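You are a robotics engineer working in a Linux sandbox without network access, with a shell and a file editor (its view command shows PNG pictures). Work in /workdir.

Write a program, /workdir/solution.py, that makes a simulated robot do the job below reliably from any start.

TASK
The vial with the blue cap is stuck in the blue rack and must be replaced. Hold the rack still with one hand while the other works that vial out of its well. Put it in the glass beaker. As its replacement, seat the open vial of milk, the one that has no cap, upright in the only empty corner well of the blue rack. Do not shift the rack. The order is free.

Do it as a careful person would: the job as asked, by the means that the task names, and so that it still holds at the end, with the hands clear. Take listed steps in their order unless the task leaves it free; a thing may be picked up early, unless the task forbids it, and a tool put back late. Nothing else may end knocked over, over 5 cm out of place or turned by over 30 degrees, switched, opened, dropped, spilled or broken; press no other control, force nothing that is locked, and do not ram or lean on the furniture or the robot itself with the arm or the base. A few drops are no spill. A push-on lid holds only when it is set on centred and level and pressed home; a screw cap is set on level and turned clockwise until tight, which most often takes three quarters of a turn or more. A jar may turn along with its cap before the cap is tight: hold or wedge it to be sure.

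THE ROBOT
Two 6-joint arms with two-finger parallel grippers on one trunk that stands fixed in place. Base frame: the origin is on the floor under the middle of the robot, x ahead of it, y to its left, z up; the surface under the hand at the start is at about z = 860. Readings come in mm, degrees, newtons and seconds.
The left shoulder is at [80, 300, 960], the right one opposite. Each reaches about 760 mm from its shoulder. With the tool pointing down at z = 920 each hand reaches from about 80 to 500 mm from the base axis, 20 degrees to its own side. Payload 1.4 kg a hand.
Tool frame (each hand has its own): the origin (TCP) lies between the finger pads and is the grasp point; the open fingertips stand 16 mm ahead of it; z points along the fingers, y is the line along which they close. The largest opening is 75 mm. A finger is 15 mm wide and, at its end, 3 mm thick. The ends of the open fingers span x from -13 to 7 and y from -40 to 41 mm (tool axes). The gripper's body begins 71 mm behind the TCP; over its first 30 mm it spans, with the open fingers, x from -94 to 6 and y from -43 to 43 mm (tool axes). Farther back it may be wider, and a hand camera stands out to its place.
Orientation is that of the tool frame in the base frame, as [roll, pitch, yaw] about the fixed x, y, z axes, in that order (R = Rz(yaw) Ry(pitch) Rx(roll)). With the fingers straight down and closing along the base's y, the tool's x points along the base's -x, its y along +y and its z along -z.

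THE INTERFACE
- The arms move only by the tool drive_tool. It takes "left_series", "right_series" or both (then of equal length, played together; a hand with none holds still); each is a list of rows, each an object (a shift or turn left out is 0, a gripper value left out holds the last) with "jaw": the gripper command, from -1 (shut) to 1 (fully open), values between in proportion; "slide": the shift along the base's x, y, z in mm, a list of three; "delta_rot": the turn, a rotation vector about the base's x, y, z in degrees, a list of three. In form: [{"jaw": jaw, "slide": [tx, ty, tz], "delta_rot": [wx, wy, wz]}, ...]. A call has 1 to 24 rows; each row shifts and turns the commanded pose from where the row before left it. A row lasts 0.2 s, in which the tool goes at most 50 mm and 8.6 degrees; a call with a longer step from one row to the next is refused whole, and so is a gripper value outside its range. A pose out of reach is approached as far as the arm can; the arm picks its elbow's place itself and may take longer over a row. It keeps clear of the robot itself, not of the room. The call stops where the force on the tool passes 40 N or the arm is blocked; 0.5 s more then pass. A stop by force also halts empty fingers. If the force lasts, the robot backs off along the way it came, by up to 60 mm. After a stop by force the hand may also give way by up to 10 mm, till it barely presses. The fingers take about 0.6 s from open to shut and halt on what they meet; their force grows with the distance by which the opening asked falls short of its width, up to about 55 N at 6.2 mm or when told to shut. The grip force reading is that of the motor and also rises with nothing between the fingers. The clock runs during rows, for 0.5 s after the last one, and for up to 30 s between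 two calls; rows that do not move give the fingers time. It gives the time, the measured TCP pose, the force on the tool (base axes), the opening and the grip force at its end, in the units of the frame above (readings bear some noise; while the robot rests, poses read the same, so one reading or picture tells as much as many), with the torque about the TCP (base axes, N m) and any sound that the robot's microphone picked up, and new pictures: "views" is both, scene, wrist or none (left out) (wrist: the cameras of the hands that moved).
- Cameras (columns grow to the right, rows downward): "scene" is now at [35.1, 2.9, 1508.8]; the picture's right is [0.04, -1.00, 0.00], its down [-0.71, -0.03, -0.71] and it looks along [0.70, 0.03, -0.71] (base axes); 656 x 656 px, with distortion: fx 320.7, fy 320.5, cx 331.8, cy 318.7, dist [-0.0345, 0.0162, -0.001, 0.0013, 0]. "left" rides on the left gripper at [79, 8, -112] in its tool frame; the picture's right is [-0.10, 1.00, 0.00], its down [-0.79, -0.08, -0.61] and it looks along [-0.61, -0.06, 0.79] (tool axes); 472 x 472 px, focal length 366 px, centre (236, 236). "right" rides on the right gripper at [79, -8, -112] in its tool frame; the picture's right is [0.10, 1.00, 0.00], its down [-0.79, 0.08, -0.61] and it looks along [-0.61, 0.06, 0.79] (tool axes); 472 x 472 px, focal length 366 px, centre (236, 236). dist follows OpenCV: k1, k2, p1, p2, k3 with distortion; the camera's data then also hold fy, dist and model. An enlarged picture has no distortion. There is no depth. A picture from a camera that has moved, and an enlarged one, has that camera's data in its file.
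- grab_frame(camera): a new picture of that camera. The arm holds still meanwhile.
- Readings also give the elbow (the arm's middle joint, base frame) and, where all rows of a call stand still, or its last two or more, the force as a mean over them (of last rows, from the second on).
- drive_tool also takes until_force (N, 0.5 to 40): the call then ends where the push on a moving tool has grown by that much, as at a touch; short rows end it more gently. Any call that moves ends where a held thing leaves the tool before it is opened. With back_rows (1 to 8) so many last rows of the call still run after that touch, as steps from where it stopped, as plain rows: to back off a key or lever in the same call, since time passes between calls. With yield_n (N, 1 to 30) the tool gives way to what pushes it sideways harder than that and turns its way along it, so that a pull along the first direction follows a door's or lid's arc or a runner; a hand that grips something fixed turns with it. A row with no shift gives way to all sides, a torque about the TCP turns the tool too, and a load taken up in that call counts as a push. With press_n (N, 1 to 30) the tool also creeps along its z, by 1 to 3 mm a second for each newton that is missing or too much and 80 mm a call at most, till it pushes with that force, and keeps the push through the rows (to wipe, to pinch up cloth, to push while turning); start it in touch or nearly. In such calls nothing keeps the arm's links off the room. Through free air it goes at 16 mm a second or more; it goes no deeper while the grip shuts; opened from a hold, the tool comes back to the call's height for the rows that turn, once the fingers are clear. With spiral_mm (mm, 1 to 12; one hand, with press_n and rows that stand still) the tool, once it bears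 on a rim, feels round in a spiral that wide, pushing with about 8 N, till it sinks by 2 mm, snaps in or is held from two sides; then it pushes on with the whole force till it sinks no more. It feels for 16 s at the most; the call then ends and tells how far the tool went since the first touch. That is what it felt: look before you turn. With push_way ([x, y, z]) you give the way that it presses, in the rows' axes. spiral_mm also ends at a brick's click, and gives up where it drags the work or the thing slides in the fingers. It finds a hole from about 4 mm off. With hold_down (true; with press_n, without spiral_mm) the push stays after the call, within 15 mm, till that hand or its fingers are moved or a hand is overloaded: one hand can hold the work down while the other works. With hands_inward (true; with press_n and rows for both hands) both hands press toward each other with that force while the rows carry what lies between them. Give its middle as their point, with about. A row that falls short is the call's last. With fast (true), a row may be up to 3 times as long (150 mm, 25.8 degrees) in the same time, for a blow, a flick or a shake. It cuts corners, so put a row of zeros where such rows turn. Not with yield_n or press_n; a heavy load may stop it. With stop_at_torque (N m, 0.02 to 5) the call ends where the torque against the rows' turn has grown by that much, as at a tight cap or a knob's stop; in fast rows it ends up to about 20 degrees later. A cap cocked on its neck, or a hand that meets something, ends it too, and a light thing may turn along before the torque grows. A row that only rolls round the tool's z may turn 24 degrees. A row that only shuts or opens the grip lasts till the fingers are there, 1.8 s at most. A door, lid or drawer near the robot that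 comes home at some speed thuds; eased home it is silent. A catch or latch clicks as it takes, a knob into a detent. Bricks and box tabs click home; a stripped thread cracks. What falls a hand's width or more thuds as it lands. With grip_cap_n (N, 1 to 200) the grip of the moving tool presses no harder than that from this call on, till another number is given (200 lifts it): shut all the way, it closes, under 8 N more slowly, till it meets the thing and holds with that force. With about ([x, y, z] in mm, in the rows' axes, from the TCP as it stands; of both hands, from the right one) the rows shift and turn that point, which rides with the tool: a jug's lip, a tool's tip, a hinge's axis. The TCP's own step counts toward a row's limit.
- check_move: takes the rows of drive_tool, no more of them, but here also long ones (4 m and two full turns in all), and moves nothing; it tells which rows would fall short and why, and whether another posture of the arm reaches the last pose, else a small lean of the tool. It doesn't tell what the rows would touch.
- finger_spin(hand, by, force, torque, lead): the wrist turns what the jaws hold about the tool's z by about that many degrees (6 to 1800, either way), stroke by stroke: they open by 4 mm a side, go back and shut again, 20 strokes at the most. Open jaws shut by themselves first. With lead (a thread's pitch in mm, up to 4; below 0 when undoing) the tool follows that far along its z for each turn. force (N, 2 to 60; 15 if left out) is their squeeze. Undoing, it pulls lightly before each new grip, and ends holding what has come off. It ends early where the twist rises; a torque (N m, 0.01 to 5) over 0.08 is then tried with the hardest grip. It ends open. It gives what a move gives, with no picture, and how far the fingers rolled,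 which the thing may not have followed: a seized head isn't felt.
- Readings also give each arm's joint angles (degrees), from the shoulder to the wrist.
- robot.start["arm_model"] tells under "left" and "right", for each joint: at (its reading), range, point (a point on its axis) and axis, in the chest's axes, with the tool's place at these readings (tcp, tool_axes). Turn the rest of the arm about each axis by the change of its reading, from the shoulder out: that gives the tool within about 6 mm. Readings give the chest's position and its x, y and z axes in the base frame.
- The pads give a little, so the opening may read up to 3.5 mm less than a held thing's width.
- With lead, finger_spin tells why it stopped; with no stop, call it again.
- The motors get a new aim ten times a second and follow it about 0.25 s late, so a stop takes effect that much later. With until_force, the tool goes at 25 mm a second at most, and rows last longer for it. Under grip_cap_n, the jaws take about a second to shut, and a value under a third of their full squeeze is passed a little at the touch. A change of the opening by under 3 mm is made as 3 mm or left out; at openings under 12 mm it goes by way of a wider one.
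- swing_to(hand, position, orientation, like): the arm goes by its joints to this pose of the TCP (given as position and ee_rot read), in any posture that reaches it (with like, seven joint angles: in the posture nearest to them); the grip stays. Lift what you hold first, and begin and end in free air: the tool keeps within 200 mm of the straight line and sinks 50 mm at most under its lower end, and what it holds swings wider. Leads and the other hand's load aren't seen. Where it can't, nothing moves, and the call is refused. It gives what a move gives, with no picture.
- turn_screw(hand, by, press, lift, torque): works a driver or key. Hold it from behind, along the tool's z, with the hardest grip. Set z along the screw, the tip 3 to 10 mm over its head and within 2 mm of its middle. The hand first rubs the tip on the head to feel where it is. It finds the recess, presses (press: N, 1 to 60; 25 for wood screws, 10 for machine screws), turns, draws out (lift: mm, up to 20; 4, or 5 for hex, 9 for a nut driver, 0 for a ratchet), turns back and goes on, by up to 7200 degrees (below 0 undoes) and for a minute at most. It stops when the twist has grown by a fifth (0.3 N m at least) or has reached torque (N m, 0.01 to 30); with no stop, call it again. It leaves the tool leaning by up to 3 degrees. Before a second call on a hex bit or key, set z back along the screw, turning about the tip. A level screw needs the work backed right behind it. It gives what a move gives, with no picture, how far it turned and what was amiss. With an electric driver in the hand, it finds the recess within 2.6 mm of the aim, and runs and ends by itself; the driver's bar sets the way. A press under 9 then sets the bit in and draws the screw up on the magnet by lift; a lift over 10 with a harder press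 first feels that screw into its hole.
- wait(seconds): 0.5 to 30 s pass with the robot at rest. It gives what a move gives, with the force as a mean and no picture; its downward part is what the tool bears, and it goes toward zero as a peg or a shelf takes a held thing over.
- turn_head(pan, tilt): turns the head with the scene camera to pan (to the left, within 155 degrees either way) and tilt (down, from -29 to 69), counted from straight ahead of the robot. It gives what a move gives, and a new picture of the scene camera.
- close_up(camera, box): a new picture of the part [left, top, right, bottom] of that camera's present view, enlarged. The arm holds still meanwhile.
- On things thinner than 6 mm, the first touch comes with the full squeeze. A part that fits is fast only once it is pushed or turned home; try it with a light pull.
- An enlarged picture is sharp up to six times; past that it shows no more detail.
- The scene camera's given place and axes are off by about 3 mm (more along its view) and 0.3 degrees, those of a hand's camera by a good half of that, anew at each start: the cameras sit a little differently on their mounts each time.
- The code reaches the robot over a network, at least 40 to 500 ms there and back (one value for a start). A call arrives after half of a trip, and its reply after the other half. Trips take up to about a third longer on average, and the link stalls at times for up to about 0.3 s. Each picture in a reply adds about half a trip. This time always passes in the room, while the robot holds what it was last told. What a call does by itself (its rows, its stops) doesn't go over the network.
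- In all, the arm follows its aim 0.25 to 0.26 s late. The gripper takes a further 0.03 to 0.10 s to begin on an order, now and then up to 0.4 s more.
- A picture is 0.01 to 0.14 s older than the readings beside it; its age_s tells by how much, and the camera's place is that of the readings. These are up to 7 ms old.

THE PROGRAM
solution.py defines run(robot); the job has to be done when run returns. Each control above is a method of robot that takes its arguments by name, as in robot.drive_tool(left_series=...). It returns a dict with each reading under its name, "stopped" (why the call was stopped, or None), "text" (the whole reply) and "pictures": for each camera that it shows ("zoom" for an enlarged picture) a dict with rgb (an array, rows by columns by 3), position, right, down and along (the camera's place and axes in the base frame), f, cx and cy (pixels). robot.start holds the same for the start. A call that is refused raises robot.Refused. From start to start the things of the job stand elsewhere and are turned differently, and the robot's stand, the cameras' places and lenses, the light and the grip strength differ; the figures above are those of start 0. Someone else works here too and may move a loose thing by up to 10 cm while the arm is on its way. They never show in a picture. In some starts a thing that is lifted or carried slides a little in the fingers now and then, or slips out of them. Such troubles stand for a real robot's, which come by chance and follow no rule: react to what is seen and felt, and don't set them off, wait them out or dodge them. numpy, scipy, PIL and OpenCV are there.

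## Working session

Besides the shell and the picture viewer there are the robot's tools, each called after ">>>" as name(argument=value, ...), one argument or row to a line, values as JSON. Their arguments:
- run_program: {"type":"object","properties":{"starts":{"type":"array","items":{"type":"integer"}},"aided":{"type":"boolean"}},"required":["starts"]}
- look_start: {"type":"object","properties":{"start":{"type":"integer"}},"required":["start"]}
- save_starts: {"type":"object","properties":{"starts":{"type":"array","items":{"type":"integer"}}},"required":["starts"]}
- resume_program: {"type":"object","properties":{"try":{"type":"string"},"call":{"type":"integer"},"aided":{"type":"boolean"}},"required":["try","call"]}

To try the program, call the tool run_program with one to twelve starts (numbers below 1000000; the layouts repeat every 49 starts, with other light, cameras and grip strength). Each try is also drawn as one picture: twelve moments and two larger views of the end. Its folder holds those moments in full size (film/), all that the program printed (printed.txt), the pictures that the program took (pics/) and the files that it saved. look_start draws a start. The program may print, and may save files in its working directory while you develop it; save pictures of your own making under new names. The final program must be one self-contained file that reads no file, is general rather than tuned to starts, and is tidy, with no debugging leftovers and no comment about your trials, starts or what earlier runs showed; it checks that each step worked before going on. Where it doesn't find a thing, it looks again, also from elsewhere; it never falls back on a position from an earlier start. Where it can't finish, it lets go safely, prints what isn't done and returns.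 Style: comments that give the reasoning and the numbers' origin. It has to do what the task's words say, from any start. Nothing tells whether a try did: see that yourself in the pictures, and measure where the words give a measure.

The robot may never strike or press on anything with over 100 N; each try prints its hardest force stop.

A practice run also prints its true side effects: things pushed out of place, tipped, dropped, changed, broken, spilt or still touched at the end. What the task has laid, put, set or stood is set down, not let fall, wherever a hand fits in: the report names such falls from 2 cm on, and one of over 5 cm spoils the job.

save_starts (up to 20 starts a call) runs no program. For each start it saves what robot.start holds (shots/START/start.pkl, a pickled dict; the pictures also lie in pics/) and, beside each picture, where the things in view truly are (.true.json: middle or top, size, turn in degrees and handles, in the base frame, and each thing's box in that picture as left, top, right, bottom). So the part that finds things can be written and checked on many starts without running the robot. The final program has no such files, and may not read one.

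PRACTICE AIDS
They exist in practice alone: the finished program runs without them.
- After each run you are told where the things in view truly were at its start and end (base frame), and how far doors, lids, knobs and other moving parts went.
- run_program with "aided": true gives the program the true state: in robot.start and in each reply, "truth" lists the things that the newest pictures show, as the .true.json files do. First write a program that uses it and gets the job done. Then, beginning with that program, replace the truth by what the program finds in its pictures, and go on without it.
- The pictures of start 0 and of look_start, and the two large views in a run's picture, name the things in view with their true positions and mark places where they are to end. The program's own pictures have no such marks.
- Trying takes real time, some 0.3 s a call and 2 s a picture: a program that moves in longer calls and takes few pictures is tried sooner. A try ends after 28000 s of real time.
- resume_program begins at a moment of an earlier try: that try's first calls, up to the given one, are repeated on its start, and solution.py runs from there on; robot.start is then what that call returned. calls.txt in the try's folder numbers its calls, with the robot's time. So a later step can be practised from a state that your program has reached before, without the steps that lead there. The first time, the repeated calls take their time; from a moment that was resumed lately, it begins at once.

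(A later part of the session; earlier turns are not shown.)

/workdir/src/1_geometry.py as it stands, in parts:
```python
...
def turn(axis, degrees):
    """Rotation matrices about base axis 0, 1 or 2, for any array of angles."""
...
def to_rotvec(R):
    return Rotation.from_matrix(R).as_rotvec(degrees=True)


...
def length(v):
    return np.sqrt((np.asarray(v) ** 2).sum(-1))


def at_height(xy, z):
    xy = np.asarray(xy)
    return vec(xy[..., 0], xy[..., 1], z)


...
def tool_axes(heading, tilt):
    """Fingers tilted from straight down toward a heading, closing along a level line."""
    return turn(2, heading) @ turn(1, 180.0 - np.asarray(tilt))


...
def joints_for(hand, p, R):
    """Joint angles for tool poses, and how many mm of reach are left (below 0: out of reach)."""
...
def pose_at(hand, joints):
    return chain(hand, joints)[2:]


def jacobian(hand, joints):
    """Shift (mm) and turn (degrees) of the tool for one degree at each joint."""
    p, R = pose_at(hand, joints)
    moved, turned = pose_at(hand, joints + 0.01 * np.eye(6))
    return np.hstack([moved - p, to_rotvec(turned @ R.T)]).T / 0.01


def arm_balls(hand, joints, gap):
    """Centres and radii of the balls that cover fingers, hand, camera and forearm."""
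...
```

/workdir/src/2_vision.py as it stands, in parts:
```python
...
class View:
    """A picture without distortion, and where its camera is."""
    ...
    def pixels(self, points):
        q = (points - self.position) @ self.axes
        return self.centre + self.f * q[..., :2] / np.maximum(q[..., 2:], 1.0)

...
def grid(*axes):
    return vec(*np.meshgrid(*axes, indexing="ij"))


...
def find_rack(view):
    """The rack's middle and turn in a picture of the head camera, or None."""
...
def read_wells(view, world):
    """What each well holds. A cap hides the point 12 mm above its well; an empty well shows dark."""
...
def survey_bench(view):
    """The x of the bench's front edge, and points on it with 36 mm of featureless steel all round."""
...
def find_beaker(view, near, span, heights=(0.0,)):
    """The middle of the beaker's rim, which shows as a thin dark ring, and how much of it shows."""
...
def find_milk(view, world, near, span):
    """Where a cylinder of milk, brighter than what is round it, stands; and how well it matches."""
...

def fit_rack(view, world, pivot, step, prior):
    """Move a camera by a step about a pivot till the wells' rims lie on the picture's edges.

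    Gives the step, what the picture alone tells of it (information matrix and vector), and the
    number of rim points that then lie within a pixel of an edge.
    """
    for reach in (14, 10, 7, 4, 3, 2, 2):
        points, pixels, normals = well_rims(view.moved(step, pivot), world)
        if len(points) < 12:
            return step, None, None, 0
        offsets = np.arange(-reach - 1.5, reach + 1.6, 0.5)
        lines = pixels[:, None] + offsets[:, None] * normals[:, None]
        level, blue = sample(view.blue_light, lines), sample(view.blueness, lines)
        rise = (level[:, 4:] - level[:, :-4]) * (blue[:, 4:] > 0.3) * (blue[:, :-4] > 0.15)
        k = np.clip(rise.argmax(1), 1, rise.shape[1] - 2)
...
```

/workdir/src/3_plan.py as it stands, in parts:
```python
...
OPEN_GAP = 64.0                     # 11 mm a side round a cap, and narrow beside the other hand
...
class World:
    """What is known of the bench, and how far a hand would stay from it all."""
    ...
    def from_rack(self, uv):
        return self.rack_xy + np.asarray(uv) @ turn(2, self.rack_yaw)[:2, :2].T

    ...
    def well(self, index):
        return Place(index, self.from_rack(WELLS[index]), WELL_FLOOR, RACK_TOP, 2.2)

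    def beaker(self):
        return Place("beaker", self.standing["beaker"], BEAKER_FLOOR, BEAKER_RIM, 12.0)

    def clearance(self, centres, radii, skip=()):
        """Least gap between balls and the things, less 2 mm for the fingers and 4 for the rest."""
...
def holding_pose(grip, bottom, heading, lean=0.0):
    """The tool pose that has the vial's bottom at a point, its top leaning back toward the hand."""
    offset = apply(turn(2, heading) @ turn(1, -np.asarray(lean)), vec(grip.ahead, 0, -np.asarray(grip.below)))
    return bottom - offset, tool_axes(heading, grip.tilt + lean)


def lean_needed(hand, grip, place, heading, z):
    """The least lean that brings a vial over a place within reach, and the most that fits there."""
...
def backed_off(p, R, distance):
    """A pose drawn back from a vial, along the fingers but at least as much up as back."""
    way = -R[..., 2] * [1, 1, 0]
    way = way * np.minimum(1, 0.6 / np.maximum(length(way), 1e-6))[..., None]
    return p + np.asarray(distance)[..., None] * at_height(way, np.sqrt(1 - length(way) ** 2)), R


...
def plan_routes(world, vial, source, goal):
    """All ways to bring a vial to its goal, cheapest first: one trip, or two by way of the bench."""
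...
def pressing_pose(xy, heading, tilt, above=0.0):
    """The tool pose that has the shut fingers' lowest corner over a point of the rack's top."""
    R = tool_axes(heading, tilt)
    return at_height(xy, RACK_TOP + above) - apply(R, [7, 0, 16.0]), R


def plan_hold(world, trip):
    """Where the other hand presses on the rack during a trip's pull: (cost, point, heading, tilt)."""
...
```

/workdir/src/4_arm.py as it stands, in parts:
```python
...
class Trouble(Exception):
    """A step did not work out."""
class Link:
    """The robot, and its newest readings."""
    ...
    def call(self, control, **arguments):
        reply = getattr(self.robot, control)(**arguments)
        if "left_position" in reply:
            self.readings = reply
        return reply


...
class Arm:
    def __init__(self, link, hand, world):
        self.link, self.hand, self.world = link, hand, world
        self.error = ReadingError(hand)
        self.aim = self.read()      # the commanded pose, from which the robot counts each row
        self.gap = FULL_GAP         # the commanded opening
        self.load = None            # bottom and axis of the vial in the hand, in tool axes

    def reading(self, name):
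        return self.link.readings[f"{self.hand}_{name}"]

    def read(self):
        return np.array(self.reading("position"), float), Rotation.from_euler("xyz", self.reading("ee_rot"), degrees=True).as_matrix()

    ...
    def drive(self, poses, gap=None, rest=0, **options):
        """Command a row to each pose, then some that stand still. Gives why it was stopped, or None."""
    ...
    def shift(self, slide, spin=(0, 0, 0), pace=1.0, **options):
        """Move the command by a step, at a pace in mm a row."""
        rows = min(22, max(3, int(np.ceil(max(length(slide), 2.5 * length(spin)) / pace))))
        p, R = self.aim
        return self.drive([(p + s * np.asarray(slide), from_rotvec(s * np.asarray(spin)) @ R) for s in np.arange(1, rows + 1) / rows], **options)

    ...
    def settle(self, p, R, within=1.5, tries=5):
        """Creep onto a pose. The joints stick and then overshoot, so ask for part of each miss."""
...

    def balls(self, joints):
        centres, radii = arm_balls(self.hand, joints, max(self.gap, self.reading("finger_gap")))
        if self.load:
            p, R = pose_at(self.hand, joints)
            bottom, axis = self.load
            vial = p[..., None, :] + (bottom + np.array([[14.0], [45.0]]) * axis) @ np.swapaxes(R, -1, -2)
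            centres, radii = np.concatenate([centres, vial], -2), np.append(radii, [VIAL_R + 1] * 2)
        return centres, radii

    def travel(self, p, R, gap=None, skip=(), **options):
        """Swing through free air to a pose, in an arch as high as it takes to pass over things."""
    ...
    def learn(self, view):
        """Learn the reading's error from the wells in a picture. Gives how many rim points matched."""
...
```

```bash
cd /workdir; python - <<'E'
s=open('src/4_arm.py').read()
s=s.replace('''        self.load = None            # bottom and axis of the vial in the hand, in tool axes
''','''        self.load = None            # bottom and axis of the vial in the hand, in tool axes
        camera, (p, R) = View(link.readings["pictures"][hand]), self.aim
        self.camera = (camera.position - p) @ R, R.T @ camera.axes      # in tool axes
''')
s=s.replace('''    def balls(self, joints):''','''    def push(self, point, force, rows=10, **options):
        """Wind the joints up by what each gives under a force at a point, so that the hand stays put.

        Commanding the point itself into a surface would mostly bend the soft wrist and slide the tip.
        """
        joints, slopes = self.joints(self.aim), jacobian(self.hand, self.joints())
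        at_point = slopes[:3] + np.cross(np.radians(slopes[3:].T), point - self.pose()[0]).T
        wind = np.degrees(np.degrees(force @ at_point) / 1000 / JOINT_STIFFNESS)
        return self.drive([pose_at(self.hand, joints + s * wind) for s in np.arange(1, rows + 1) / rows], **options)

    def balls(self, joints):''')
open('src/4_arm.py','w').write(s)
s=open('src/3_plan.py').read()
s+='''def lookout(world, hand, camera, p, R):
    """A pose near a given one, well clear of everything, from which the hand's camera sees many wells."""
    back, up, tilt, swerve = grid((30, 70, 120, 180), (30, 60, 100), (25, 35, 45, 52), (-25, 0, 25)).reshape(-1, 4).T
    heading = np.degrees(np.arctan2(R[1, 2], R[0, 2]))
    q, Q = p + turn(2, heading)[:, 0] * -back[:, None] + up[:, None] * UP, tool_axes(heading + swerve, tilt)
    joints, slack = joints_for(hand, q, Q)
    sight = at_height(world.from_rack(WELLS[world.contents == EMPTY]), RACK_TOP) - (q + Q @ camera[0])[:, None]
    x, y, z = np.moveaxis(sight @ Q @ camera[1], -1, 0)
    shown = (np.abs(x) < 0.55 * z) & (y > -0.55 * z) & (y < 0.1 * z)      # the fingers fill the picture's lower part
    worth = (shown * np.clip(-sight[..., 2] / length(sight) - 0.25, 0, 0.4) / 0.4).sum(1)
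    score = 25 * np.minimum(worth, 6) - length(joints - joints_for(hand, p, R)[0])
    score -= 1000 * ((slack < 12) | (world.clearance(*arm_balls(hand, joints, FULL_GAP)) < 24))
    return [(q[k], Q[k]) for k in np.argsort(-score)[[0, 4, 12]]]


'''
open('src/3_plan.py','w').write(s)
E
cat > src/5_job.py <<'E'
# ---------------------------------------------------------------------------------------------
# The job.
# ---------------------------------------------------------------------------------------------
HOLD_FORCE = 12.0       # N: about the loaded rack's own weight, and well over the joints' friction


class Job:
    def __init__(self, robot):
        self.link, self.world = Link(robot), World()
        self.arms = {hand: Arm(self.link, hand, self.world) for hand in SIDE}
        self.overview = None

    # Looking with the head.

    def turn_head(self, pan):
        self.overview = View(self.link.call("turn_head", pan=pan, tilt=48)["pictures"]["scene"])

    def close_up(self, xy, radius):
        """An enlarged picture, free of distortion, of what lies within a radius of a point."""
        point, size = at_height(xy, BENCH + 50), self.overview.rgb.shape[0]
        half = min(size // 2, radius * self.overview.f / ((point - self.overview.position) @ self.overview.axes[:, 2]))
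        middle = np.clip(self.overview.pixels(point), half, size - half)
        box = [int(v) for v in (*(middle - half), *(middle + half))]
        return View(self.link.call("close_up", camera="scene", box=box)["pictures"]["zoom"])

    def locate_rack(self, near):
        """Measure the rack's pose in a close-up and give that picture, or None if it is not there."""
        world, view = self.world, self.close_up(near, 260)
        found = find_rack(view)
        if found is None:
            return None
        world.rack_xy, yaw = found
        # The grid looks the same after half a turn; keep the wells' numbers as they were.
        world.rack_yaw = yaw if world.rack_yaw is None else world.rack_yaw + (yaw - world.rack_yaw + 90) % 180 - 90
        if world.contents is None:
            world.contents = read_wells(view, world)[0]
        prior = np.diag(1 / np.array([8, 8, 0.3, 0.03, 0.03, 2]) ** 2)
        step, _, _, matched = fit_rack(view, world, at_height(world.rack_xy, RACK_TOP), np.zeros(6), prior, (5, 3, 2, 2))
        if matched > 100:
            world.rack_xy, world.rack_yaw = world.rack_xy - step[:2], world.rack_yaw - step[5]
        return view

    def survey(self):
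        for pan in (0, 25, -25):
            self.turn_head(pan)
            view = self.close_up((turn(2, pan) @ [560, 70, 0])[:2], 540)
            rack, bench = find_rack(view), survey_bench(view)
            if rack and bench and self.locate_rack(rack[0]):
                self.world.edge, self.world.spots = bench
                return
        raise Trouble("the blue rack was not found")

    def locate(self, name):
        """Find the beaker or the milk on the bench: where it was last seen, else anywhere in reach."""
        tiles = [([590, y], 250) for y in (-180, 130, 440, -480)]
        if name in self.world.standing:
            tiles.insert(0, (self.world.standing[name], 150))
        for near, span in tiles:
            view = self.close_up(near, span + 50)
            xy, score = find_beaker(view, near, span) if name == "beaker" else find_milk(view, self.world, near, span)
            if score > (0.4 if name == "beaker" else 0.75):
                self.world.standing[name] = xy[:2]
                return xy[:2]
        raise Trouble(f"the {name} was not found")

    # Moving the hands.

    @staticmethod
    def parking_pose(hand):
        """High and to the side, out of the head camera's view of the bench."""
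        return np.array([300, 480 * SIDE[hand], 1080.0]), tool_axes(37 * SIDE[hand], 30)

    def rise(self, arm):
        """From the start pose: straight up past the things' tops, then to the side."""
        p, R = arm.aim
        arm.shift([0, 0, max(0, CAP_TOP + 25 - p[2])], pace=30)
        q, Q = self.parking_pose(arm.hand)
        arm.shift(q - arm.aim[0], to_rotvec(Q @ R.T), pace=30)

    def park(self, arm):
        arm.travel(*self.parking_pose(arm.hand))

    def calibrate(self, arm, p, R):
        """Look at the rack from near a pose, so that the hand knows where it truly is there."""
        for pose in lookout(self.world, arm.hand, arm.camera, p, R):
            arm.travel(*pose, gap=None if arm.load else FULL_GAP)
            if arm.learn(arm.view()):
                return
        raise Trouble(f"the {arm.hand} hand's camera could not make out the rack")

    def hold_rack(self, arm, xy, heading, tilt):
        """Set the shut fingertips on the rack's top and press down."""
        self.calibrate(arm, *pressing_pose(xy, heading, tilt))
        arm.travel(*pressing_pose(xy, heading, tilt, 34))
        arm.learn(arm.view())
        arm.drive([], gap=0.0)
        arm.settle(*pressing_pose(xy, heading, tilt, 16), within=4)
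        arm.settle(*pressing_pose(xy, heading, tilt, 6), within=2)
        arm.shift([0, 0, -8])
        touching = arm.aim
        arm.push(at_height(xy, RACK_TOP), -HOLD_FORCE * UP)
        return touching


E
python - <<'E'
s=open('/workdir/src/2_vision.py').read()
s=s.replace("def fit_rack(view, world, pivot, step, prior):","def fit_rack(view, world, pivot, step, prior, reaches=(14, 10, 7, 4, 3, 2, 2)):").replace("for reach in (14, 10, 7, 4, 3, 2, 2):","for reach in reaches:")
open('/workdir/src/2_vision.py','w').write(s)
E
cat > solution.py <<'E'
exec(open('/workdir/dev/dbg.py').read())
def things(job,tag,near=None):
    r=job.link.call('grab_frame',camera='scene'); T=r['truth']
    k=[x for x in T if x['name']=='sample rack'][0]
    print('    TRUTH',tag,k['centre'],k['yaw'],k['tilt'],[(x['centre'],x['tilt']) for x in T if x['name']=='spare vial'])
def run(robot):
    job=Job(robot); w=job.world
    for a in job.arms.values(): job.rise(a)
    job.survey(); job.locate('beaker'); job.locate('milk')
    print(w.rack_xy,w.rack_yaw,w.edge,w.standing); things(job,'start')
    blue=int(np.argmax(w.contents==BLUE))
    trip=plan_routes(w,'blue',w.well(blue),w.beaker())[0][0]; hold=plan_hold(w,trip); print(trip,hold)
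    a,b=job.arms[trip.hand],job.arms[OTHER[trip.hand]]
    p,R=holding_pose(trip.grip,at_height(trip.source.xy,WELL_FLOOR),trip.source_heading)
    job.calibrate(a,p,R); a.travel(*backed_off(p,R,45.),gap=OPEN_GAP); a.learn(a.view())
    touching=job.hold_rack(b,*hold[1:]); print('press target',pressing_pose(*hold[1:])[0]); things(job,'pressed'); b.learn(b.view())
    a.settle(*backed_off(p,R,14.),within=4); a.learn(a.view()); a.settle(p,R); print('target',p)
    a.drive([],gap=0.); a.learn(a.view()); things(job,'gripped')
    z0=WELL_FLOOR
    def pose(z):
        lean=lean_needed(a.hand,trip.grip,trip.source,trip.source_heading,z)
        return holding_pose(trip.grip,at_height(trip.source.xy,z),trip.source_heading,lean)
    for dz in (10,10,15,15,25):
        (p0,R0),(p1,R1)=pose(z0),pose(z0+dz); z0+=dz
        a.shift(p1-p0,to_rotvec(R1@R0.T),pace=2.5); print('  want',p1,'holder',b.pose()[0],b.reading('ft_force')); things(job,'pull')
    b.shift(touching[0]-b.aim[0],to_rotvec(touching[1]@b.aim[1].T),pace=12); b.shift([0,0,40],pace=10); things(job,'end')
E
```

```text
(no output)
```

>>> run_program(
  starts=[4,12],
  aided=true,
)

```text
start 4: the program ran to its end; ended at 102 s after 54 calls; force stops 0; side effects: spare vial/cap is still touched; picture: runs/013_start4/film.png
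truly, at the start (base frame, mm): sample rack middle [526.0, 285.0, 903.0], turned -101.0 degrees; lab beaker middle [623.0, -88.0, 907.0], turned -116.0 degrees; spare vial middle [539.0, -120.0, 898.0], turned 20.0 degrees; tray 5 rack front left well top [429.0, 139.0, 885.0], turned -101.0 degrees; vial cap middle [454.0, 275.0, 958.0], turned -11.0 degrees; sample vial middle [590.0, 250.0, 923.0], turned -11.0 degrees; sample vial middle [581.0, 204.0, 923.0], turned -11.0 degrees; sample vial middle [598.0, 295.0, 923.0], turned -11.0 degrees; vial cap middle [590.0, 250.0, 958.0], turned -11.0 degrees; vial cap middle [581.0, 204.0, 958.0], turned -11.0 degrees; vial cap middle [598.0, 295.0, 958.0], turned -11.0 degrees; sample vial middle [573.0, 159.0, 923.0], turned -11.0 degrees; sample vial middle [607.0, 340.0, 923.0], turned -11.0 degrees; vial cap middle [573.0, 159.0, 958.0], turned -11.0 degrees; vial cap middle [607.0, 340.0, 958.0], turned -11.0 degrees; sample vial middle [564.0, 114.0, 923.0], turned -11.0 degrees
truly, at the end (base frame, mm): sample rack middle [526.0, 285.0, 903.0], turned -101.0 degrees; spare vial middle [455.0, 274.0, 996.0], turned -11.0 degrees; lab beaker middle [623.0, -88.0, 907.0], turned -116.0 degrees; spare vial middle [539.0, -120.0, 898.0], turned 20.0 degrees; vial cap middle [455.0, 274.0, 1031.0], turned -11.0 degrees; vial cap middle [564.0, 114.0, 958.0], turned -11.0 degrees; vial cap middle [573.0, 159.0, 958.0], turned -11.0 degrees; sample vial middle [564.0, 114.0, 923.0], turned -11.0 degrees; sample vial middle [573.0, 159.0, 923.0], turned -11.0 degrees; vial cap middle [581.0, 204.0, 958.0], turned -11.0 degrees; sample vial middle [581.0, 204.0, 923.0], turned -11.0 degrees; vial cap middle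 [590.0, 250.0, 958.0], turned -11.0 degrees; vial cap middle [598.0, 295.0, 958.0], turned -11.0 degrees; sample vial middle [590.0, 250.0, 923.0], turned -11.0 degrees; vial cap middle [607.0, 340.0, 958.0], turned -11.0 degrees; sample vial middle [598.0, 295.0, 923.0], turned -11.0 degrees
truly, parts that move: right bench drawer slides from 0 (shut) to 360 (open) mm: 0 at the start, 0 to 0 on the way, 0 at the end
8.2] lag [0.4 0.7 5.8] [ 1.1 -0.9 -0.4] F [ 0 -1  2] gap 64.0 0 
 36  75.5 L shift     [449.7 272.4 963.5] lag [-0.7  0.4  2.7] [ 1.  -0.6 -0.4] F [-5 -1 -2] gap 64.0 0 
 37  77.2 L shift     [449.3 272.2 962.8] lag [-1.9 -0.1  0.6] [ 0.7 -0.2 -0.6] F [-4 -1 -2] gap 64.0 0 
 38  78.9 L shift     [451.3 272.2 963.8] lag [-0.9 -0.4 -0.4] [ 0.7 -0.2 -0.4] F [-2  0 -1] gap 64.0 0 
target [451.  272.8 965.8]
 39  80.4 L run       [451.5 272.2 964. ] lag [-0.7 -0.4 -0.2] [ 0.7 -0.2 -0.4] F [-3  0  0] gap 40.0 60 
 40   learn left 142 err [-1.3 -1.4 -3.   1.7  0.5 -1. ] change [-0.1 -0.2 -0.4  0.1  0.2 -0. ] sd [1.  1.1 1.2 0.2 0.3 0.3] -> [0.6 0.4 0.3]
    TRUTH gripped [526.0, 285.0, 903.0] -101.0 0 [([454.0, 274.0, 923.0], 1), ([539.0, -120.0, 898.0], 0)]
 42  84.7 L shift     [452.9 272.5 972.4] lag [ 0.7 -0.  -1.6] [ 0.7 -0.  -0.4] F [-4  0 -3] gap 40.0 60 
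  want [451.  272.8 975.8] holder [455.1 151.4 957.3] [0.1, 0.0, 0.3]
    TRUTH pull [526.0, 285.0, 903.0] -101.0 0 [([455.0, 274.0, 932.0], 1), ([539.0, -120.0, 898.0], 0)]
 44  87.2 L shift     [452.5 272.1 980. ] lag [ 0.3 -0.5 -4.1] [ 0.7  0.3 -0.5] F [-1  0 -2] gap 40.0 60 
  want [451.  272.8 985.8] holder [455.1 151.4 957.3] [-0.2, -0.6, 0.4]
    TRUTH pull [526.0, 285.0, 903.0] -101.0 0 [([454.0, 274.0, 939.0], 1), ([539.0, -120.0, 898.0], 0)]
 46  90.2 L shift     [452.7 272.9 992.9] lag [ 0.4  0.1 -6.2] [ 0.8  0.6 -0.4] F [ 0  0 -4] gap 40.0 60 
  want [ 451.   272.8 1000.8] holder [455.1 151.4 957.3] [-0.1, -0.4, 0.3]
    TRUTH pull [526.0, 285.0, 903.0] -101.0 0 [([454.0, 274.0, 952.0], 1), ([539.0, -120.0, 898.0], 0)]
 48  93.1 L shift     [ 452.5  273.3 1008.3] lag [ 0.2  0.3 -5.8] [ 0.8  0.6 -0.4] F [ 0 -2 -3] gap 40.0 60 
  want [ 451.   272.8 1015.8] holder [455.  151.5 957.3] [-1.1, -0.4, 0.0]
    TRUTH pull [526.0, 285.0, 903.0] -101.0 0 [([454.0, 274.0, 967.0], 1), ([539.0, -120.0, 898.0], 0)]
 50  96.8 L shift     [ 453.2  273.  1036.6] lag [ 0.8 -0.2 -2.5] [ 0.7  0.1 -0.4] F [-2  0 -4] gap 40.0 60 
  want [ 451.   272.8 1040.8] holder [455.  151.5 957.3] [-0.2, 0.3, 0.3]
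    TRUTH pull [526.0, 285.0, 903.0] -101.0 0 [([455.0, 274.0, 996.0], 1), ([539.0, -120.0, 898.0], 0)]
 52  99.2 R shift     [452.4 150.9 955.9] lag [-0.5  1.5 10.6] [ 1.  -0.6  0.1] F [-4 -4  2] gap 0.0 40 
 53 101.0 R shift     [446.3 143.6 976.7] lag [ -5.9  -6.4 -10.3] [-1.7  1.7  0. ] F [-5 -6 -2] gap 0.0 41 
    TRUTH end [526.0, 285.0, 903.0] -101.0 0 [([455.0, 274.0, 996.0], 1), ([539.0, -120.0, 898.0], 0)]

start 12: the program ran to its end; ended at 77 s after 52 calls; force stops 0; side effects: spare vial/cap is still touched; picture: runs/013_start12/film.png
truly, at the start (base frame, mm): sample rack middle [509.0, 150.0, 903.0], turned 103.0 degrees; lab beaker middle [600.0, -276.0, 907.0], turned -170.0 degrees; spare vial middle [498.0, -108.0, 898.0], turned -128.0 degrees; tray 5 rack front left well top [541.0, 322.0, 885.0], turned 103.0 degrees; sample vial middle [406.0, 292.0, 923.0], turned -167.0 degrees; vial cap middle [406.0, 292.0, 958.0], turned -167.0 degrees; sample vial middle [416.0, 247.0, 923.0], turned -167.0 degrees; vial cap middle [416.0, 247.0, 958.0], turned -167.0 degrees; sample vial middle [426.0, 202.0, 923.0], turned -167.0 degrees; vial cap middle [426.0, 202.0, 958.0], turned -167.0 degrees; sample vial middle [437.0, 157.0, 923.0], turned -167.0 degrees; vial cap middle [437.0, 157.0, 958.0], turned -167.0 degrees; sample vial middle [477.0, -22.0, 923.0], turned -167.0 degrees; vial cap middle [477.0, -22.0, 958.0], turned -167.0 degrees; vial cap middle [571.0, 188.0, 958.0], turned -167.0 degrees; sample vial middle [447.0, 112.0, 923.0], turned -167.0 degrees
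truly, at the end (base frame, mm): sample rack middle [509.0, 150.0, 903.0], turned 103.0 degrees; spare vial middle [572.0, 187.0, 988.0], turned -167.0 degrees; lab beaker middle [600.0, -276.0, 907.0], turned -170.0 degrees; spare vial middle [498.0, -108.0, 898.0], turned -128.0 degrees; vial cap middle [572.0, 187.0, 1023.0], turned -167.0 degrees; vial cap middle [467.0, 23.0, 958.0], turned -167.0 degrees; vial cap middle [457.0, 67.0, 958.0], turned -167.0 degrees; vial cap middle [477.0, -22.0, 958.0], turned -167.0 degrees; sample vial middle [467.0, 23.0, 923.0], turned -167.0 degrees; sample vial middle [457.0, 67.0, 923.0], turned -167.0 degrees; vial cap middle [447.0, 112.0, 958.0], turned -167.0 degrees; sample vial middle [477.0, -22.0, 923.0], turned -167.0 degrees; vial cap middle [612.0, 8.0, 958.0], turned -167.0 degrees; sample vial middle [447.0, 112.0, 923.0], turned -167.0 degrees; sample vial middle [612.0, 8.0, 923.0], turned -167.0 degrees; vial cap middle [437.0, 157.0, 958.0], turned -167.0 degrees
truly, parts that move: right bench drawer slides from 0 (shut) to 360 (open) mm: 0 at the start, 0 to 0 on the way, 0 at the end; mixer switch turns from 0 (shut) to 60 (open) degrees: 0 at the start, 0 to 0 on the way, 0 at the end; right bay front latch turns from 0 (shut) to 90 (open) degrees: 90 at the start, 90 to 90 on the way, 90 at the end
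  0.7] change [-0.3 -0.1 -0.2  0.  -0.   0. ] sd [1.  1.5 1.6 0.2 0.4 0.3] -> [0.4 0.5 0.3]
 34  57.4 L shift     [568.4 195.9 970. ] lag [-2.2  3.6  6.6] [ 0.  -0.5  0.4] F [0 1 2] gap 63.9 0 
 35  59.1 L shift     [570.2 195.5 966.8] lag [-1.8  4.9  7. ] [-0.  -0.8  0.3] F [-1  1  0] gap 63.9 0 
 36  60.4 L shift     [570.  193.5 964.1] lag [-2.2  4.3  5.9] [-0.2 -0.4  0.6] F [-2  2  1] gap 63.9 0 
target [570.5 193.3 964.4]
 37  62.0 L run       [571.2 192.7 963. ] lag [-1.   3.5  4.8] [-0.1 -0.3  0.7] F [-3  0  0] gap 39.8 54 
 38   learn left 99 err [ 0.4  3.6  3.7 -0.1 -0.9  0.7] change [ 0.1 -0.1 -0.1 -0.  -0.   0. ] sd [0.8 1.2 1.3 0.2 0.3 0.2] -> [0.4 0.4 0.2]
    TRUTH gripped [509.0, 150.0, 903.0] 103.0 0 [([572.0, 187.0, 923.0], 0), ([498.0, -108.0, 898.0], 0)]
 40  64.9 L shift     [569.8 192.5 966.4] lag [-2.4  3.4 -1.7] [-0.1  0.3  0.6] F [-3  1 -3] gap 39.8 54 
  want [570.5 193.3 974.4] holder [531.7  59.5 955.6] [-0.3, 0.1, 0.1]
    TRUTH pull [509.0, 150.0, 903.0] 103.0 0 [([570.0, 187.0, 927.0], 0), ([498.0, -108.0, 898.0], 0)]
 42  66.6 L shift     [570.8 192.4 974.7] lag [-1.4  3.3 -3.5] [-0.1  0.4  0.6] F [-1  0 -2] gap 39.8 54 
  want [570.5 193.3 984.4] holder [531.7  59.5 955.6] [0.4, 0.9, -0.3]
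    TRUTH pull [509.0, 150.0, 903.0] 103.0 0 [([571.0, 187.0, 935.0], 1), ([498.0, -108.0, 898.0], 0)]
 44  68.7 L shift     [570.8 192.3 987. ] lag [-1.4  3.2 -6.2] [-0.   0.8  0.7] F [-1  0 -2] gap 39.8 54 
  want [570.5 193.3 999.4] holder [531.7  59.4 955.6] [0.3, 0.4, -0.4]
    TRUTH pull [509.0, 150.0, 903.0] 103.0 0 [([571.0, 187.0, 947.0], 1), ([498.0, -108.0, 898.0], 0)]
 46  70.8 L shift     [ 570.9  192.2 1000.5] lag [-1.2  3.1 -7.8] [0.  0.9 0.6] F [ 2  1 -2] gap 39.8 54 
  want [ 570.5  193.3 1014.4] holder [531.7  59.4 955.6] [-0.4, -0.1, -0.5]
    TRUTH pull [509.0, 150.0, 903.0] 103.0 0 [([571.0, 187.0, 960.0], 1), ([498.0, -108.0, 898.0], 0)]
 48  73.8 L shift     [ 571.2  192.  1027.5] lag [-0.8  3.  -5.9] [-0.   0.5  0.6] F [-1  0 -3] gap 39.8 54 
  want [ 570.5  193.3 1039.4] holder [531.7  59.4 955.6] [0.2, 0.7, 0.4]
    TRUTH pull [509.0, 150.0, 903.0] 103.0 0 [([572.0, 187.0, 987.0], 1), ([498.0, -108.0, 898.0], 0)]
 50  75.3 R shift     [531.   57.6 955.7] lag [2.3 1.9 5.1] [ 0.5 -1.1 -0. ] F [8 5 3] gap 0.0 41 
 51  76.8 R shift     [522.4  50.9 983. ] lag [-6.9 -4.9 -6.9] [-1.4  1.5  0.1] F [-2  0 -1] gap 0.0 40 
    TRUTH end [509.0, 150.0, 903.0] 103.0 0 [([572.0, 187.0, 988.0], 1), ([498.0, -108.0, 898.0], 0)]
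```

```bash
cd /workdir; head -48 runs/013_start4/printed.txt | cut -c1-200; grep -n -A12 "R push" runs/013_start12/printed.txt | cut -c1-200 | head -6
```

```text
  1   1.7 L shift     [305.5 300.4 985.1] lag [-1.6  0.3 -4.9] [0.  0.8 0.1] F [ 2 -2 -1] gap 74.9 0 
  2   4.1 L shift     [ 299.8  478.1 1075.1] lag [-0.2 -1.9 -4.9] [-0.5  1.4 -0.4] F [3 0 3] gap 74.9 0 
  3   5.9 R shift     [ 399.8 -298.4  986.2] lag [-0.   1.2 -3.8] [-0.   0.4  0.2] F [-7  0 -4] gap 74.9 0 
  4   8.6 R shift     [ 300.4 -479.6 1077.1] lag [ 0.4  0.4 -2.9] [0.  0.7 0.2] F [1 0 0] gap 74.9 0 
[528.1 282.3] 79.3549099819581 398.0 {'beaker': array([622.5, -92.7]), 'milk': array([ 541.4, -123.6])}
    TRUTH start [526.0, 285.0, 903.0] -101.0 0 [([539.0, -120.0, 898.0], 0)]
Trip(hand='left', grip=Grip(tilt=np.float64(40.0), ahead=np.float64(5.142300877492314), below=np.float64(80.75622435770941)), source=Place(name=15, xy=array([456.1, 272.5]), floor=885.0, mouth=941.0, 
 11  21.4 L travel    [ 421.9  276.4 1027. ] lag [0.9 1.5 1.2] [-0.2  0.2  0.4] F [4 1 3] gap 74.9 0 
 12   learn left 253 err [-1.1  1.  -3.5  1.6  0.4 -0.5] change [-1.1  1.  -3.5  1.6  0.4 -0.5] sd [11.4 15.1 19.3  2.   3.5  2.9] -> [0.8 0.9 0.7]
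 13  25.1 L travel    [ 423.3  275.9 1002.2] lag [-0.7  1.2  0.4] [ 0.7 -0.4 -0.3] F [-2  1 -2] gap 64.0 0 
 14   learn left 248 err [-1.2  0.1 -3.   1.6  0.3 -0.8] change [ 0.1 -0.9  0.5  0.1 -0.1 -0.2] sd [1.  1.2 1.3 0.3 0.3 0.3] -> [0.6 0.6 0.5]
 16  34.2 R travel    [ 405.2   94.  1059.5] lag [-0.7 -2.2  3.1] [ 0.1 -0.  -0.1] F [-2 -4 -3] gap 74.9 0 
 17   learn right 365 err [  3.6 -16.2 -14.7  -3.3   2.9  -0.6] change [  3.6 -16.2 -14.7  -3.3   2.9  -0.6] sd [16.7 15.5 23.2  3.   2.8  2.9] -> [1.6 1.4 1.6]
 18  39.0 R travel    [452.5 146.  996.4] lag [ 0.5 -3.1  6.1] [ 0.2 -0.4 -0. ] F [4 4 3] gap 74.9 0 
 19   learn right 255 err [  6.1 -16.5 -19.   -3.5   3.   -0.4] change [-0.1 -0.1 -1.3 -0.1  0.4  0.2] sd [3.2 2.7 4.3 0.5 0.5 0.5] -> [0.6 0.7 0.5]
 20  42.5 R hold_rack [451.9 146.9 994.6] lag [-0.  -2.1  5.6] [ 0.1 -0.3 -0.1] F [1 0 1] gap 0.0 41 
 21  44.7 R shift     [452.5 148.8 983.6] lag [ 0.6 -1.4  9.1] [ 0.4 -0.5  0.1] F [2 2 3] gap 0.0 41 
 22  47.0 R shift     [451.7 148.6 974.7] lag [ 0.3 -1.5  7.4] [ 0.4 -0.4  0.3] F [2 2 2] gap 0.0 41 
 23  49.2 R shift     [451.5 148.4 968.6] lag [ 0.  -1.9  9.3] [ 0.5 -0.4  0.2] F [1 0 2] gap 0.0 40 
 24  51.2 R shift     [450.9 149.  964.1] lag [-0.8 -1.6  8.9] [ 0.4 -0.3  0.2] F [ 0 -3  3] gap 0.0 42 
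 25  52.8 R shift     [452.3 147.7 962.9] lag [-0.1 -2.8  8.8] [ 0.2 -0.1  0.1] F [-5 -6  0] gap 0.0 41 
 26  55.5 R shift     [452.2 150.6 957.7] lag [-0.2  0.1 11.7] [ 0.7 -0.5  0.3] F [1 0 3] gap 0.0 40 
 27  59.0 R push      [458.1 156.  963. ] lag [0. 0. 0.] [0. 0. 0.] F [0 0 1] gap 0.0 41 stopped in row 10 (right hand): the arm was blocked (hand on something outside); the commanded pose is now the 
press target [452.  149.  956.4]
    TRUTH pressed [526.0, 285.0, 903.0] -101.0 0 [([454.0, 275.0, 923.0], 0), ([539.0, -120.0, 898.0], 0)]
 29   learn right 93 err [  6.5 -18.1 -20.1  -3.7   3.1  -0.5] change [ 0.5 -1.3 -0.7 -0.2  0.1 -0.1] sd [1.8 1.6 2.4 0.3 0.3 0.3] -> [0.8 0.8 0.3]
 30  63.7 L shift     [435.4 274.1 989.6] lag [-0.2  1.   4.6] [ 0.8 -0.7 -0.5] F [-2 -1  2] gap 64.0 0 
 31  66.0 L shift     [439.5 273.8 981.6] lag [-0.7  1.2  4.7] [ 1.  -0.8 -0.5] F [ 0 -1  3] gap 64.0 0 
 32  67.9 L shift     [440.9 273.5 978. ] lag [-1.3  1.1  4.1] [ 1.  -0.7 -0.4] F [-2  0  1] gap 64.0 0 
 33   learn left 167 err [-1.1 -1.1 -2.6  1.6  0.3 -1. ] change [ 0.3 -1.2  0.5 -0.   0.  -0.2] sd [1.  1.2 1.4 0.2 0.3 0.3] -> [0.6 0.5 0.4]
 34  71.8 L shift     [448.8 272.5 971.5] lag [-0.   1.   5.4] [ 1.  -0.8 -0.4] F [-1  0  0] gap 64.0 0 
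 35  73.8 L shift     [450.6 272.4 968.2] lag [0.4 0.7 5.8] [ 1.1 -0.9 -0.4] F [ 0 -1  2] gap 64.0 0 
 36  75.5 L shift     [449.7 272.4 963.5] lag [-0.7  0.4  2.7] [ 1.  -0.6 -0.4] F [-5 -1 -2] gap 64.0 0 
 37  77.2 L shift     [449.3 272.2 962.8] lag [-1.9 -0.1  0.6] [ 0.7 -0.2 -0.6] F [-4 -1 -2] gap 64.0 0 
 38  78.9 L shift     [451.3 272.2 963.8] lag [-0.9 -0.4 -0.4] [ 0.7 -0.2 -0.4] F [-2  0 -1] gap 64.0 0 
target [451.  272.8 965.8]
 39  80.4 L run       [451.5 272.2 964. ] lag [-0.7 -0.4 -0.2] [ 0.7 -0.2 -0.4] F [-3  0  0] gap 40.0 60 
 40   learn left 142 err [-1.3 -1.4 -3.   1.7  0.5 -1. ] change [-0.1 -0.2 -0.4  0.1  0.2 -0. ] sd [1.  1.1 1.2 0.2 0.3 0.3] -> [0.6 0.4 0.3]
    TRUTH gripped [526.0, 285.0, 903.0] -101.0 0 [([454.0, 274.0, 923.0], 1), ([539.0, -120.0, 898.0], 0)]
 42  84.7 L shift     [452.9 272.5 972.4] lag [ 0.7 -0.  -1.6] [ 0.7 -0.  -0.4] F [-4  0 -3] gap 40.0 60 
  want [451.  272.8 975.8] holder [455.1 151.4 957.3] [0.1, 0.0, 0.3]
    TRUTH pull [526.0, 285.0, 903.0] -101.0 0 [([455.0, 274.0, 932.0], 1), ([539.0, -120.0, 898.0], 0)]
 44  87.2 L shift     [452.5 272.1 980. ] lag [ 0.3 -0.5 -4.1] [ 0.7  0.3 -0.5] F [-1  0 -2] gap 40.0 60 
  want [451.  272.8 985.8] holder [455.1 151.4 957.3] [-0.2, -0.6, 0.4]
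    TRUTH pull [526.0, 285.0, 903.0] -101.0 0 [([454.0, 274.0, 939.0], 1), ([539.0, -120.0, 898.0], 0)]
 46  90.2 L shift     [452.7 272.9 992.9] lag [ 0.4  0.1 -6.2] [ 0.8  0.6 -0.4] F [ 0  0 -4] gap 40.0 60 
  want [ 451.   272.8 1000.8] holder [455.1 151.4 957.3] [-0.1, -0.4, 0.3]
    TRUTH pull [526.0, 285.0, 903.0] -101.0 0 [([454.0, 274.0, 952.0], 1), ([539.0, -120.0, 898.0], 0)]
23: 27  47.7 R push      [535.3  62.3 959.4] lag [0. 0. 0.] [0. 0. 0.] F [0 1 1] gap 0.0 41 stopped in row 10 (right hand): the arm was blocked (hand on something outside); the commanded pose is now t
24-press target [527.3  57.4 956.9]
25-    TRUTH pressed [509.0, 150.0, 903.0] 103.0 0 [([571.0, 188.0, 923.0], 0), ([498.0, -108.0, 898.0], 0)]
26- 29   learn right 0 err [-1.9  9.2  6.   1.  -3.2 -0.7] change [0. 0. 0. 0. 0. 0.] sd [1.7 1.6 2.2 0.3 0.4 0.4] -> [1.7 1.6 2.2]
27- 30  51.0 L shift     [557.  205.6 988.1] lag [-3.2  3.4  5.4] [ 0.1 -0.1  0.7] F [-3  1  0] gap 63.9 0 
28- 31  52.9 L shift     [562.1 201.7 979.7] lag [-2.9  3.8  5.1] [ 0.1 -0.1  0.7] F [-4  1 -1] gap 63.9 0 
```

View /workdir/runs/013_start12/film.png

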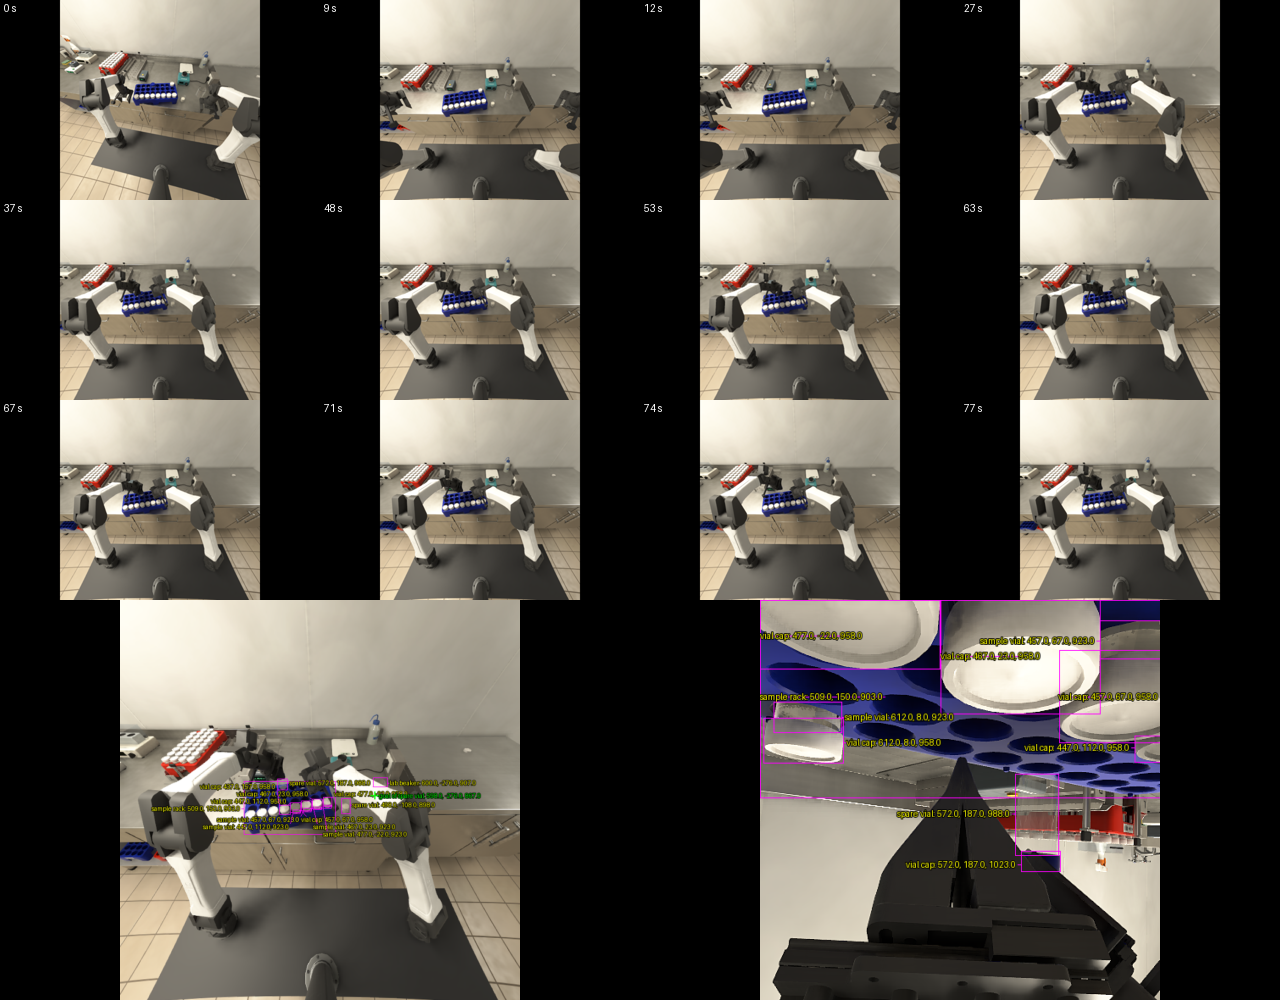

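```bash
cd /workdir; grep "R push" runs/013_start4/printed.txt | cut -c100-; sed -n 26,29p runs/013_start4/calls.txt | cut -c1-200; cat > solution.py <<'E'
exec(open('/workdir/dev/dbg.py').read())
def run(robot):
    link=Link(robot); w=World()
    link.call('drive_tool',right_series=[{}],views='both')
    b=Arm(link,'right',w); b.aim=(b.aim[0]-[-0.2,0.1,11.7],b.aim[1]); t=b.aim
    def show(tag): print('   ',tag,b.read()[0],b.reading('ft_force'),b.reading('moment'),b.reading('joint angles'),link.readings['stopped'])
    def tip(): p,R=b.read(); return p+R@[7,0,16]
    show('start')
    for k in range(7):
        s=b.push(tip(),-2*UP,rows=4); show('2N x%d'%(k+1))
        if s: break
        if k in(2,3):
            link.call('drive_tool',left_series=[{'slide':[0,0,2]}]*5); show('left moved')
    b.shift(t[0]-b.aim[0],to_rotvec(t[1]@b.aim[1].T),pace=12); show('back')
    r=link.call('drive_tool',right_series=[{}]*20,press_n=8,hold_down=True,push_way=[0,0,-1]); show('press_n'); print(r['text'][:400])
    link.call('drive_tool',left_series=[{'slide':[0,0,-2]}]*5); show('left moved')
    link.call('wait',seconds=3); show('waited')
E
```

```text
 row 10 (right hand): the arm was blocked (hand on something outside); the commanded pose is now the measured one
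26 55.5 s drive_tool
27 59.0 s drive_tool
28 59.5 s grab_frame
29 61.2 s drive_tool
```

>>> resume_program(
  try="013_start4",
  call=26,
)

```text
start 4: the program ran to its end; ended at 86 s after 13 calls; force stops 0; side effects: rack tray5 is still touched; picture: runs/014_start4/film.png
truly, at the start (base frame, mm): sample rack middle [526.0, 285.0, 903.0], turned -101.0 degrees; lab beaker middle [623.0, -88.0, 907.0], turned -116.0 degrees; spare vial middle [539.0, -120.0, 898.0], turned 20.0 degrees; tray 5 rack front left well top [429.0, 139.0, 885.0], turned -101.0 degrees; vial cap middle [454.0, 275.0, 958.0], turned -11.0 degrees; sample vial middle [590.0, 250.0, 923.0], turned -11.0 degrees; sample vial middle [581.0, 204.0, 923.0], turned -11.0 degrees; sample vial middle [598.0, 295.0, 923.0], turned -11.0 degrees; vial cap middle [590.0, 250.0, 958.0], turned -11.0 degrees; vial cap middle [581.0, 204.0, 958.0], turned -11.0 degrees; vial cap middle [598.0, 295.0, 958.0], turned -11.0 degrees; sample vial middle [573.0, 159.0, 923.0], turned -11.0 degrees; sample vial middle [607.0, 340.0, 923.0], turned -11.0 degrees; vial cap middle [573.0, 159.0, 958.0], turned -11.0 degrees; vial cap middle [607.0, 340.0, 958.0], turned -11.0 degrees; sample vial middle [564.0, 114.0, 923.0], turned -11.0 degrees
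truly, at the end (base frame, mm): sample rack middle [526.0, 285.0, 903.0], turned -101.0 degrees; lab beaker middle [623.0, -88.0, 907.0], turned -116.0 degrees; spare vial middle [539.0, -120.0, 898.0], turned 20.0 degrees; tray 5 rack front left well top [428.0, 140.0, 885.0], turned -101.0 degrees; vial cap middle [454.0, 275.0, 958.0], turned -11.0 degrees; vial cap middle [572.0, 159.0, 958.0], turned -11.0 degrees; sample vial middle [572.0, 159.0, 923.0], turned -11.0 degrees; vial cap middle [564.0, 114.0, 958.0], turned -11.0 degrees; sample vial middle [564.0, 114.0, 923.0], turned -11.0 degrees; vial cap middle [581.0, 204.0, 958.0], turned -11.0 degrees; vial cap middle [589.0, 250.0, 958.0], turned -11.0 degrees; sample vial middle [589.0, 250.0, 923.0], turned -11.0 degrees; vial cap middle [598.0, 295.0, 958.0], turned -11.0 degrees; sample vial middle [598.0, 295.0, 923.0], turned -11.0 degrees; vial cap middle [488.0, 456.0, 958.0], turned -11.0 degrees; sample vial middle [488.0, 456.0, 923.0], turned -11.0 degrees
truly, parts that move: right bench drawer slides from 0 (shut) to 360 (open) mm: 0 at the start, 0 to 0 on the way, 0 at the end
60.8 R push      [447.8 170.2 974.9] lag [12.9 17.3 48.7] [ 6.4 -5.1 -0.1] F [1 1 6] gap 0.0 41 
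    2N x2 [447.8 170.2 974.9] [1.0, 0.6, 5.6] [0.03, 0.04, 0.02] [50.7, 37.0, 0.0, 73.8, 11.2, 91.0, 1.0] None
  4  62.9 R push      [448.2 168.7 971.8] lag [20.1 24.  64.1] [ 8.8 -7.4 -0.5] F [-4 -6  4] gap 0.0 41 
    2N x3 [448.2 168.7 971.8] [-4.5, -6.0, 3.8] [0.06, -0.07, -0.01] [50.7, 37.1, 0.0, 74.0, 11.2, 91.5, 1.1] None
    left moved [447.9 169.  972. ] [-2.0, -3.1, 4.6] [0.1, -0.05, 0.01] [50.7, 37.2, 0.0, 73.9, 11.4, 91.6, 1.1] None
  6  66.7 R push      [448.2 169.1 971.1] lag [27.5 33.2 80.9] [11.5 -9.7 -0.4] F [3 3 8] gap 0.0 40 
    2N x4 [448.2 169.1 971.1] [3.4, 2.7, 8.2] [-0.01, 0.03, 0.01] [50.7, 37.3, 0.0, 73.7, 11.6, 91.4, 1.0] None
    left moved [448.1 169.1 970.7] [1.0, 1.2, 8.6] [-0.04, 0.05, 0.01] [50.7, 37.4, 0.0, 73.7, 11.6, 91.4, 1.0] None
  8  70.5 R push      [447.7 169.8 968.8] lag [34.7 43.3 95.4] [ 14.1 -11.8  -0.3] F [ 3  4 11] gap 0.0 41 
    2N x5 [447.7 169.8 968.8] [2.8, 3.6, 11.1] [0.0, 0.05, 0.07] [50.8, 37.6, 0.0, 73.7, 11.6, 91.4, 1.0] None
  9  72.8 R push      [452.9 172.4 978. ] lag [0. 0. 0.] [0. 0. 0.] F [ 0 -1  1] gap 0.0 41 stopped in row 4 (right hand): the arm was blocked (hand on something outside); the commanded pose is now the measured one
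    2N x6 [452.9 172.4 978. ] [0.1, -1.2, 1.1] [0.07, -0.15, -0.05] [50.7, 37.3, 0.0, 73.8, 9.5, 91.8, 0.9] stopped in row 4 (right hand): the arm was blocked (hand on something outside); the commanded pose is now the measured one
 10  74.4 R shift     [450.8 170.2 973.4] lag [3.9 2.8 8.3] [ 1.1 -1.2 -0.5] F [1 0 1] gap 0.0 41 
    back [450.8 170.2 973.4] [1.2, 0.2, 1.0] [0.02, -0.1, -0.09] [50.6, 37.1, 0.0, 74.5, 9.8, 91.4, 0.9] None
    press_n [455.  175.8 967.6] [-0.5, 0.1, 6.8] [-0.15, 0.11, -0.1] [50.6, 37.0, 0.0, 78.9, 1.6, 91.4, 0.9] None
time: 79.4
left_position: [424.9, 274.7, 1023.9]
left_ee_rot: [-178.7, 40.5, 177.3]
left_ft_force: [0.0, 0.0, 0.7]
left_mean force: [-0.22, -0.03, -0.14]
left_moment: [-0.02, 0.01, 0.02]
left_finger_gap: 64.0
left_grasp_force: 0.0
left_joint angles: [3.5, -6.3, 0.0, 107.1, 38.6, 89.3, 0.6]
left_elbow: [51.0, 301.0, 1221.7]
right_position: [455.0, 175.8, 967.6]
right_ee_rot: [179.6, 62.5, -131.4]
r
    left moved [455.8 177.  966.2] [-3.6, -4.9, 7.8] [-0.19, 0.11, 0.02] [50.6, 37.1, 0.0, 79.7, -0.1, 91.4, 0.9] None
    waited [457.4 178.5 965.2] [-2.1, -0.9, 9.0] [-0.23, 0.1, -0.05] [50.6, 37.3, 0.0, 80.4, -1.9, 91.3, 0.9] None
```

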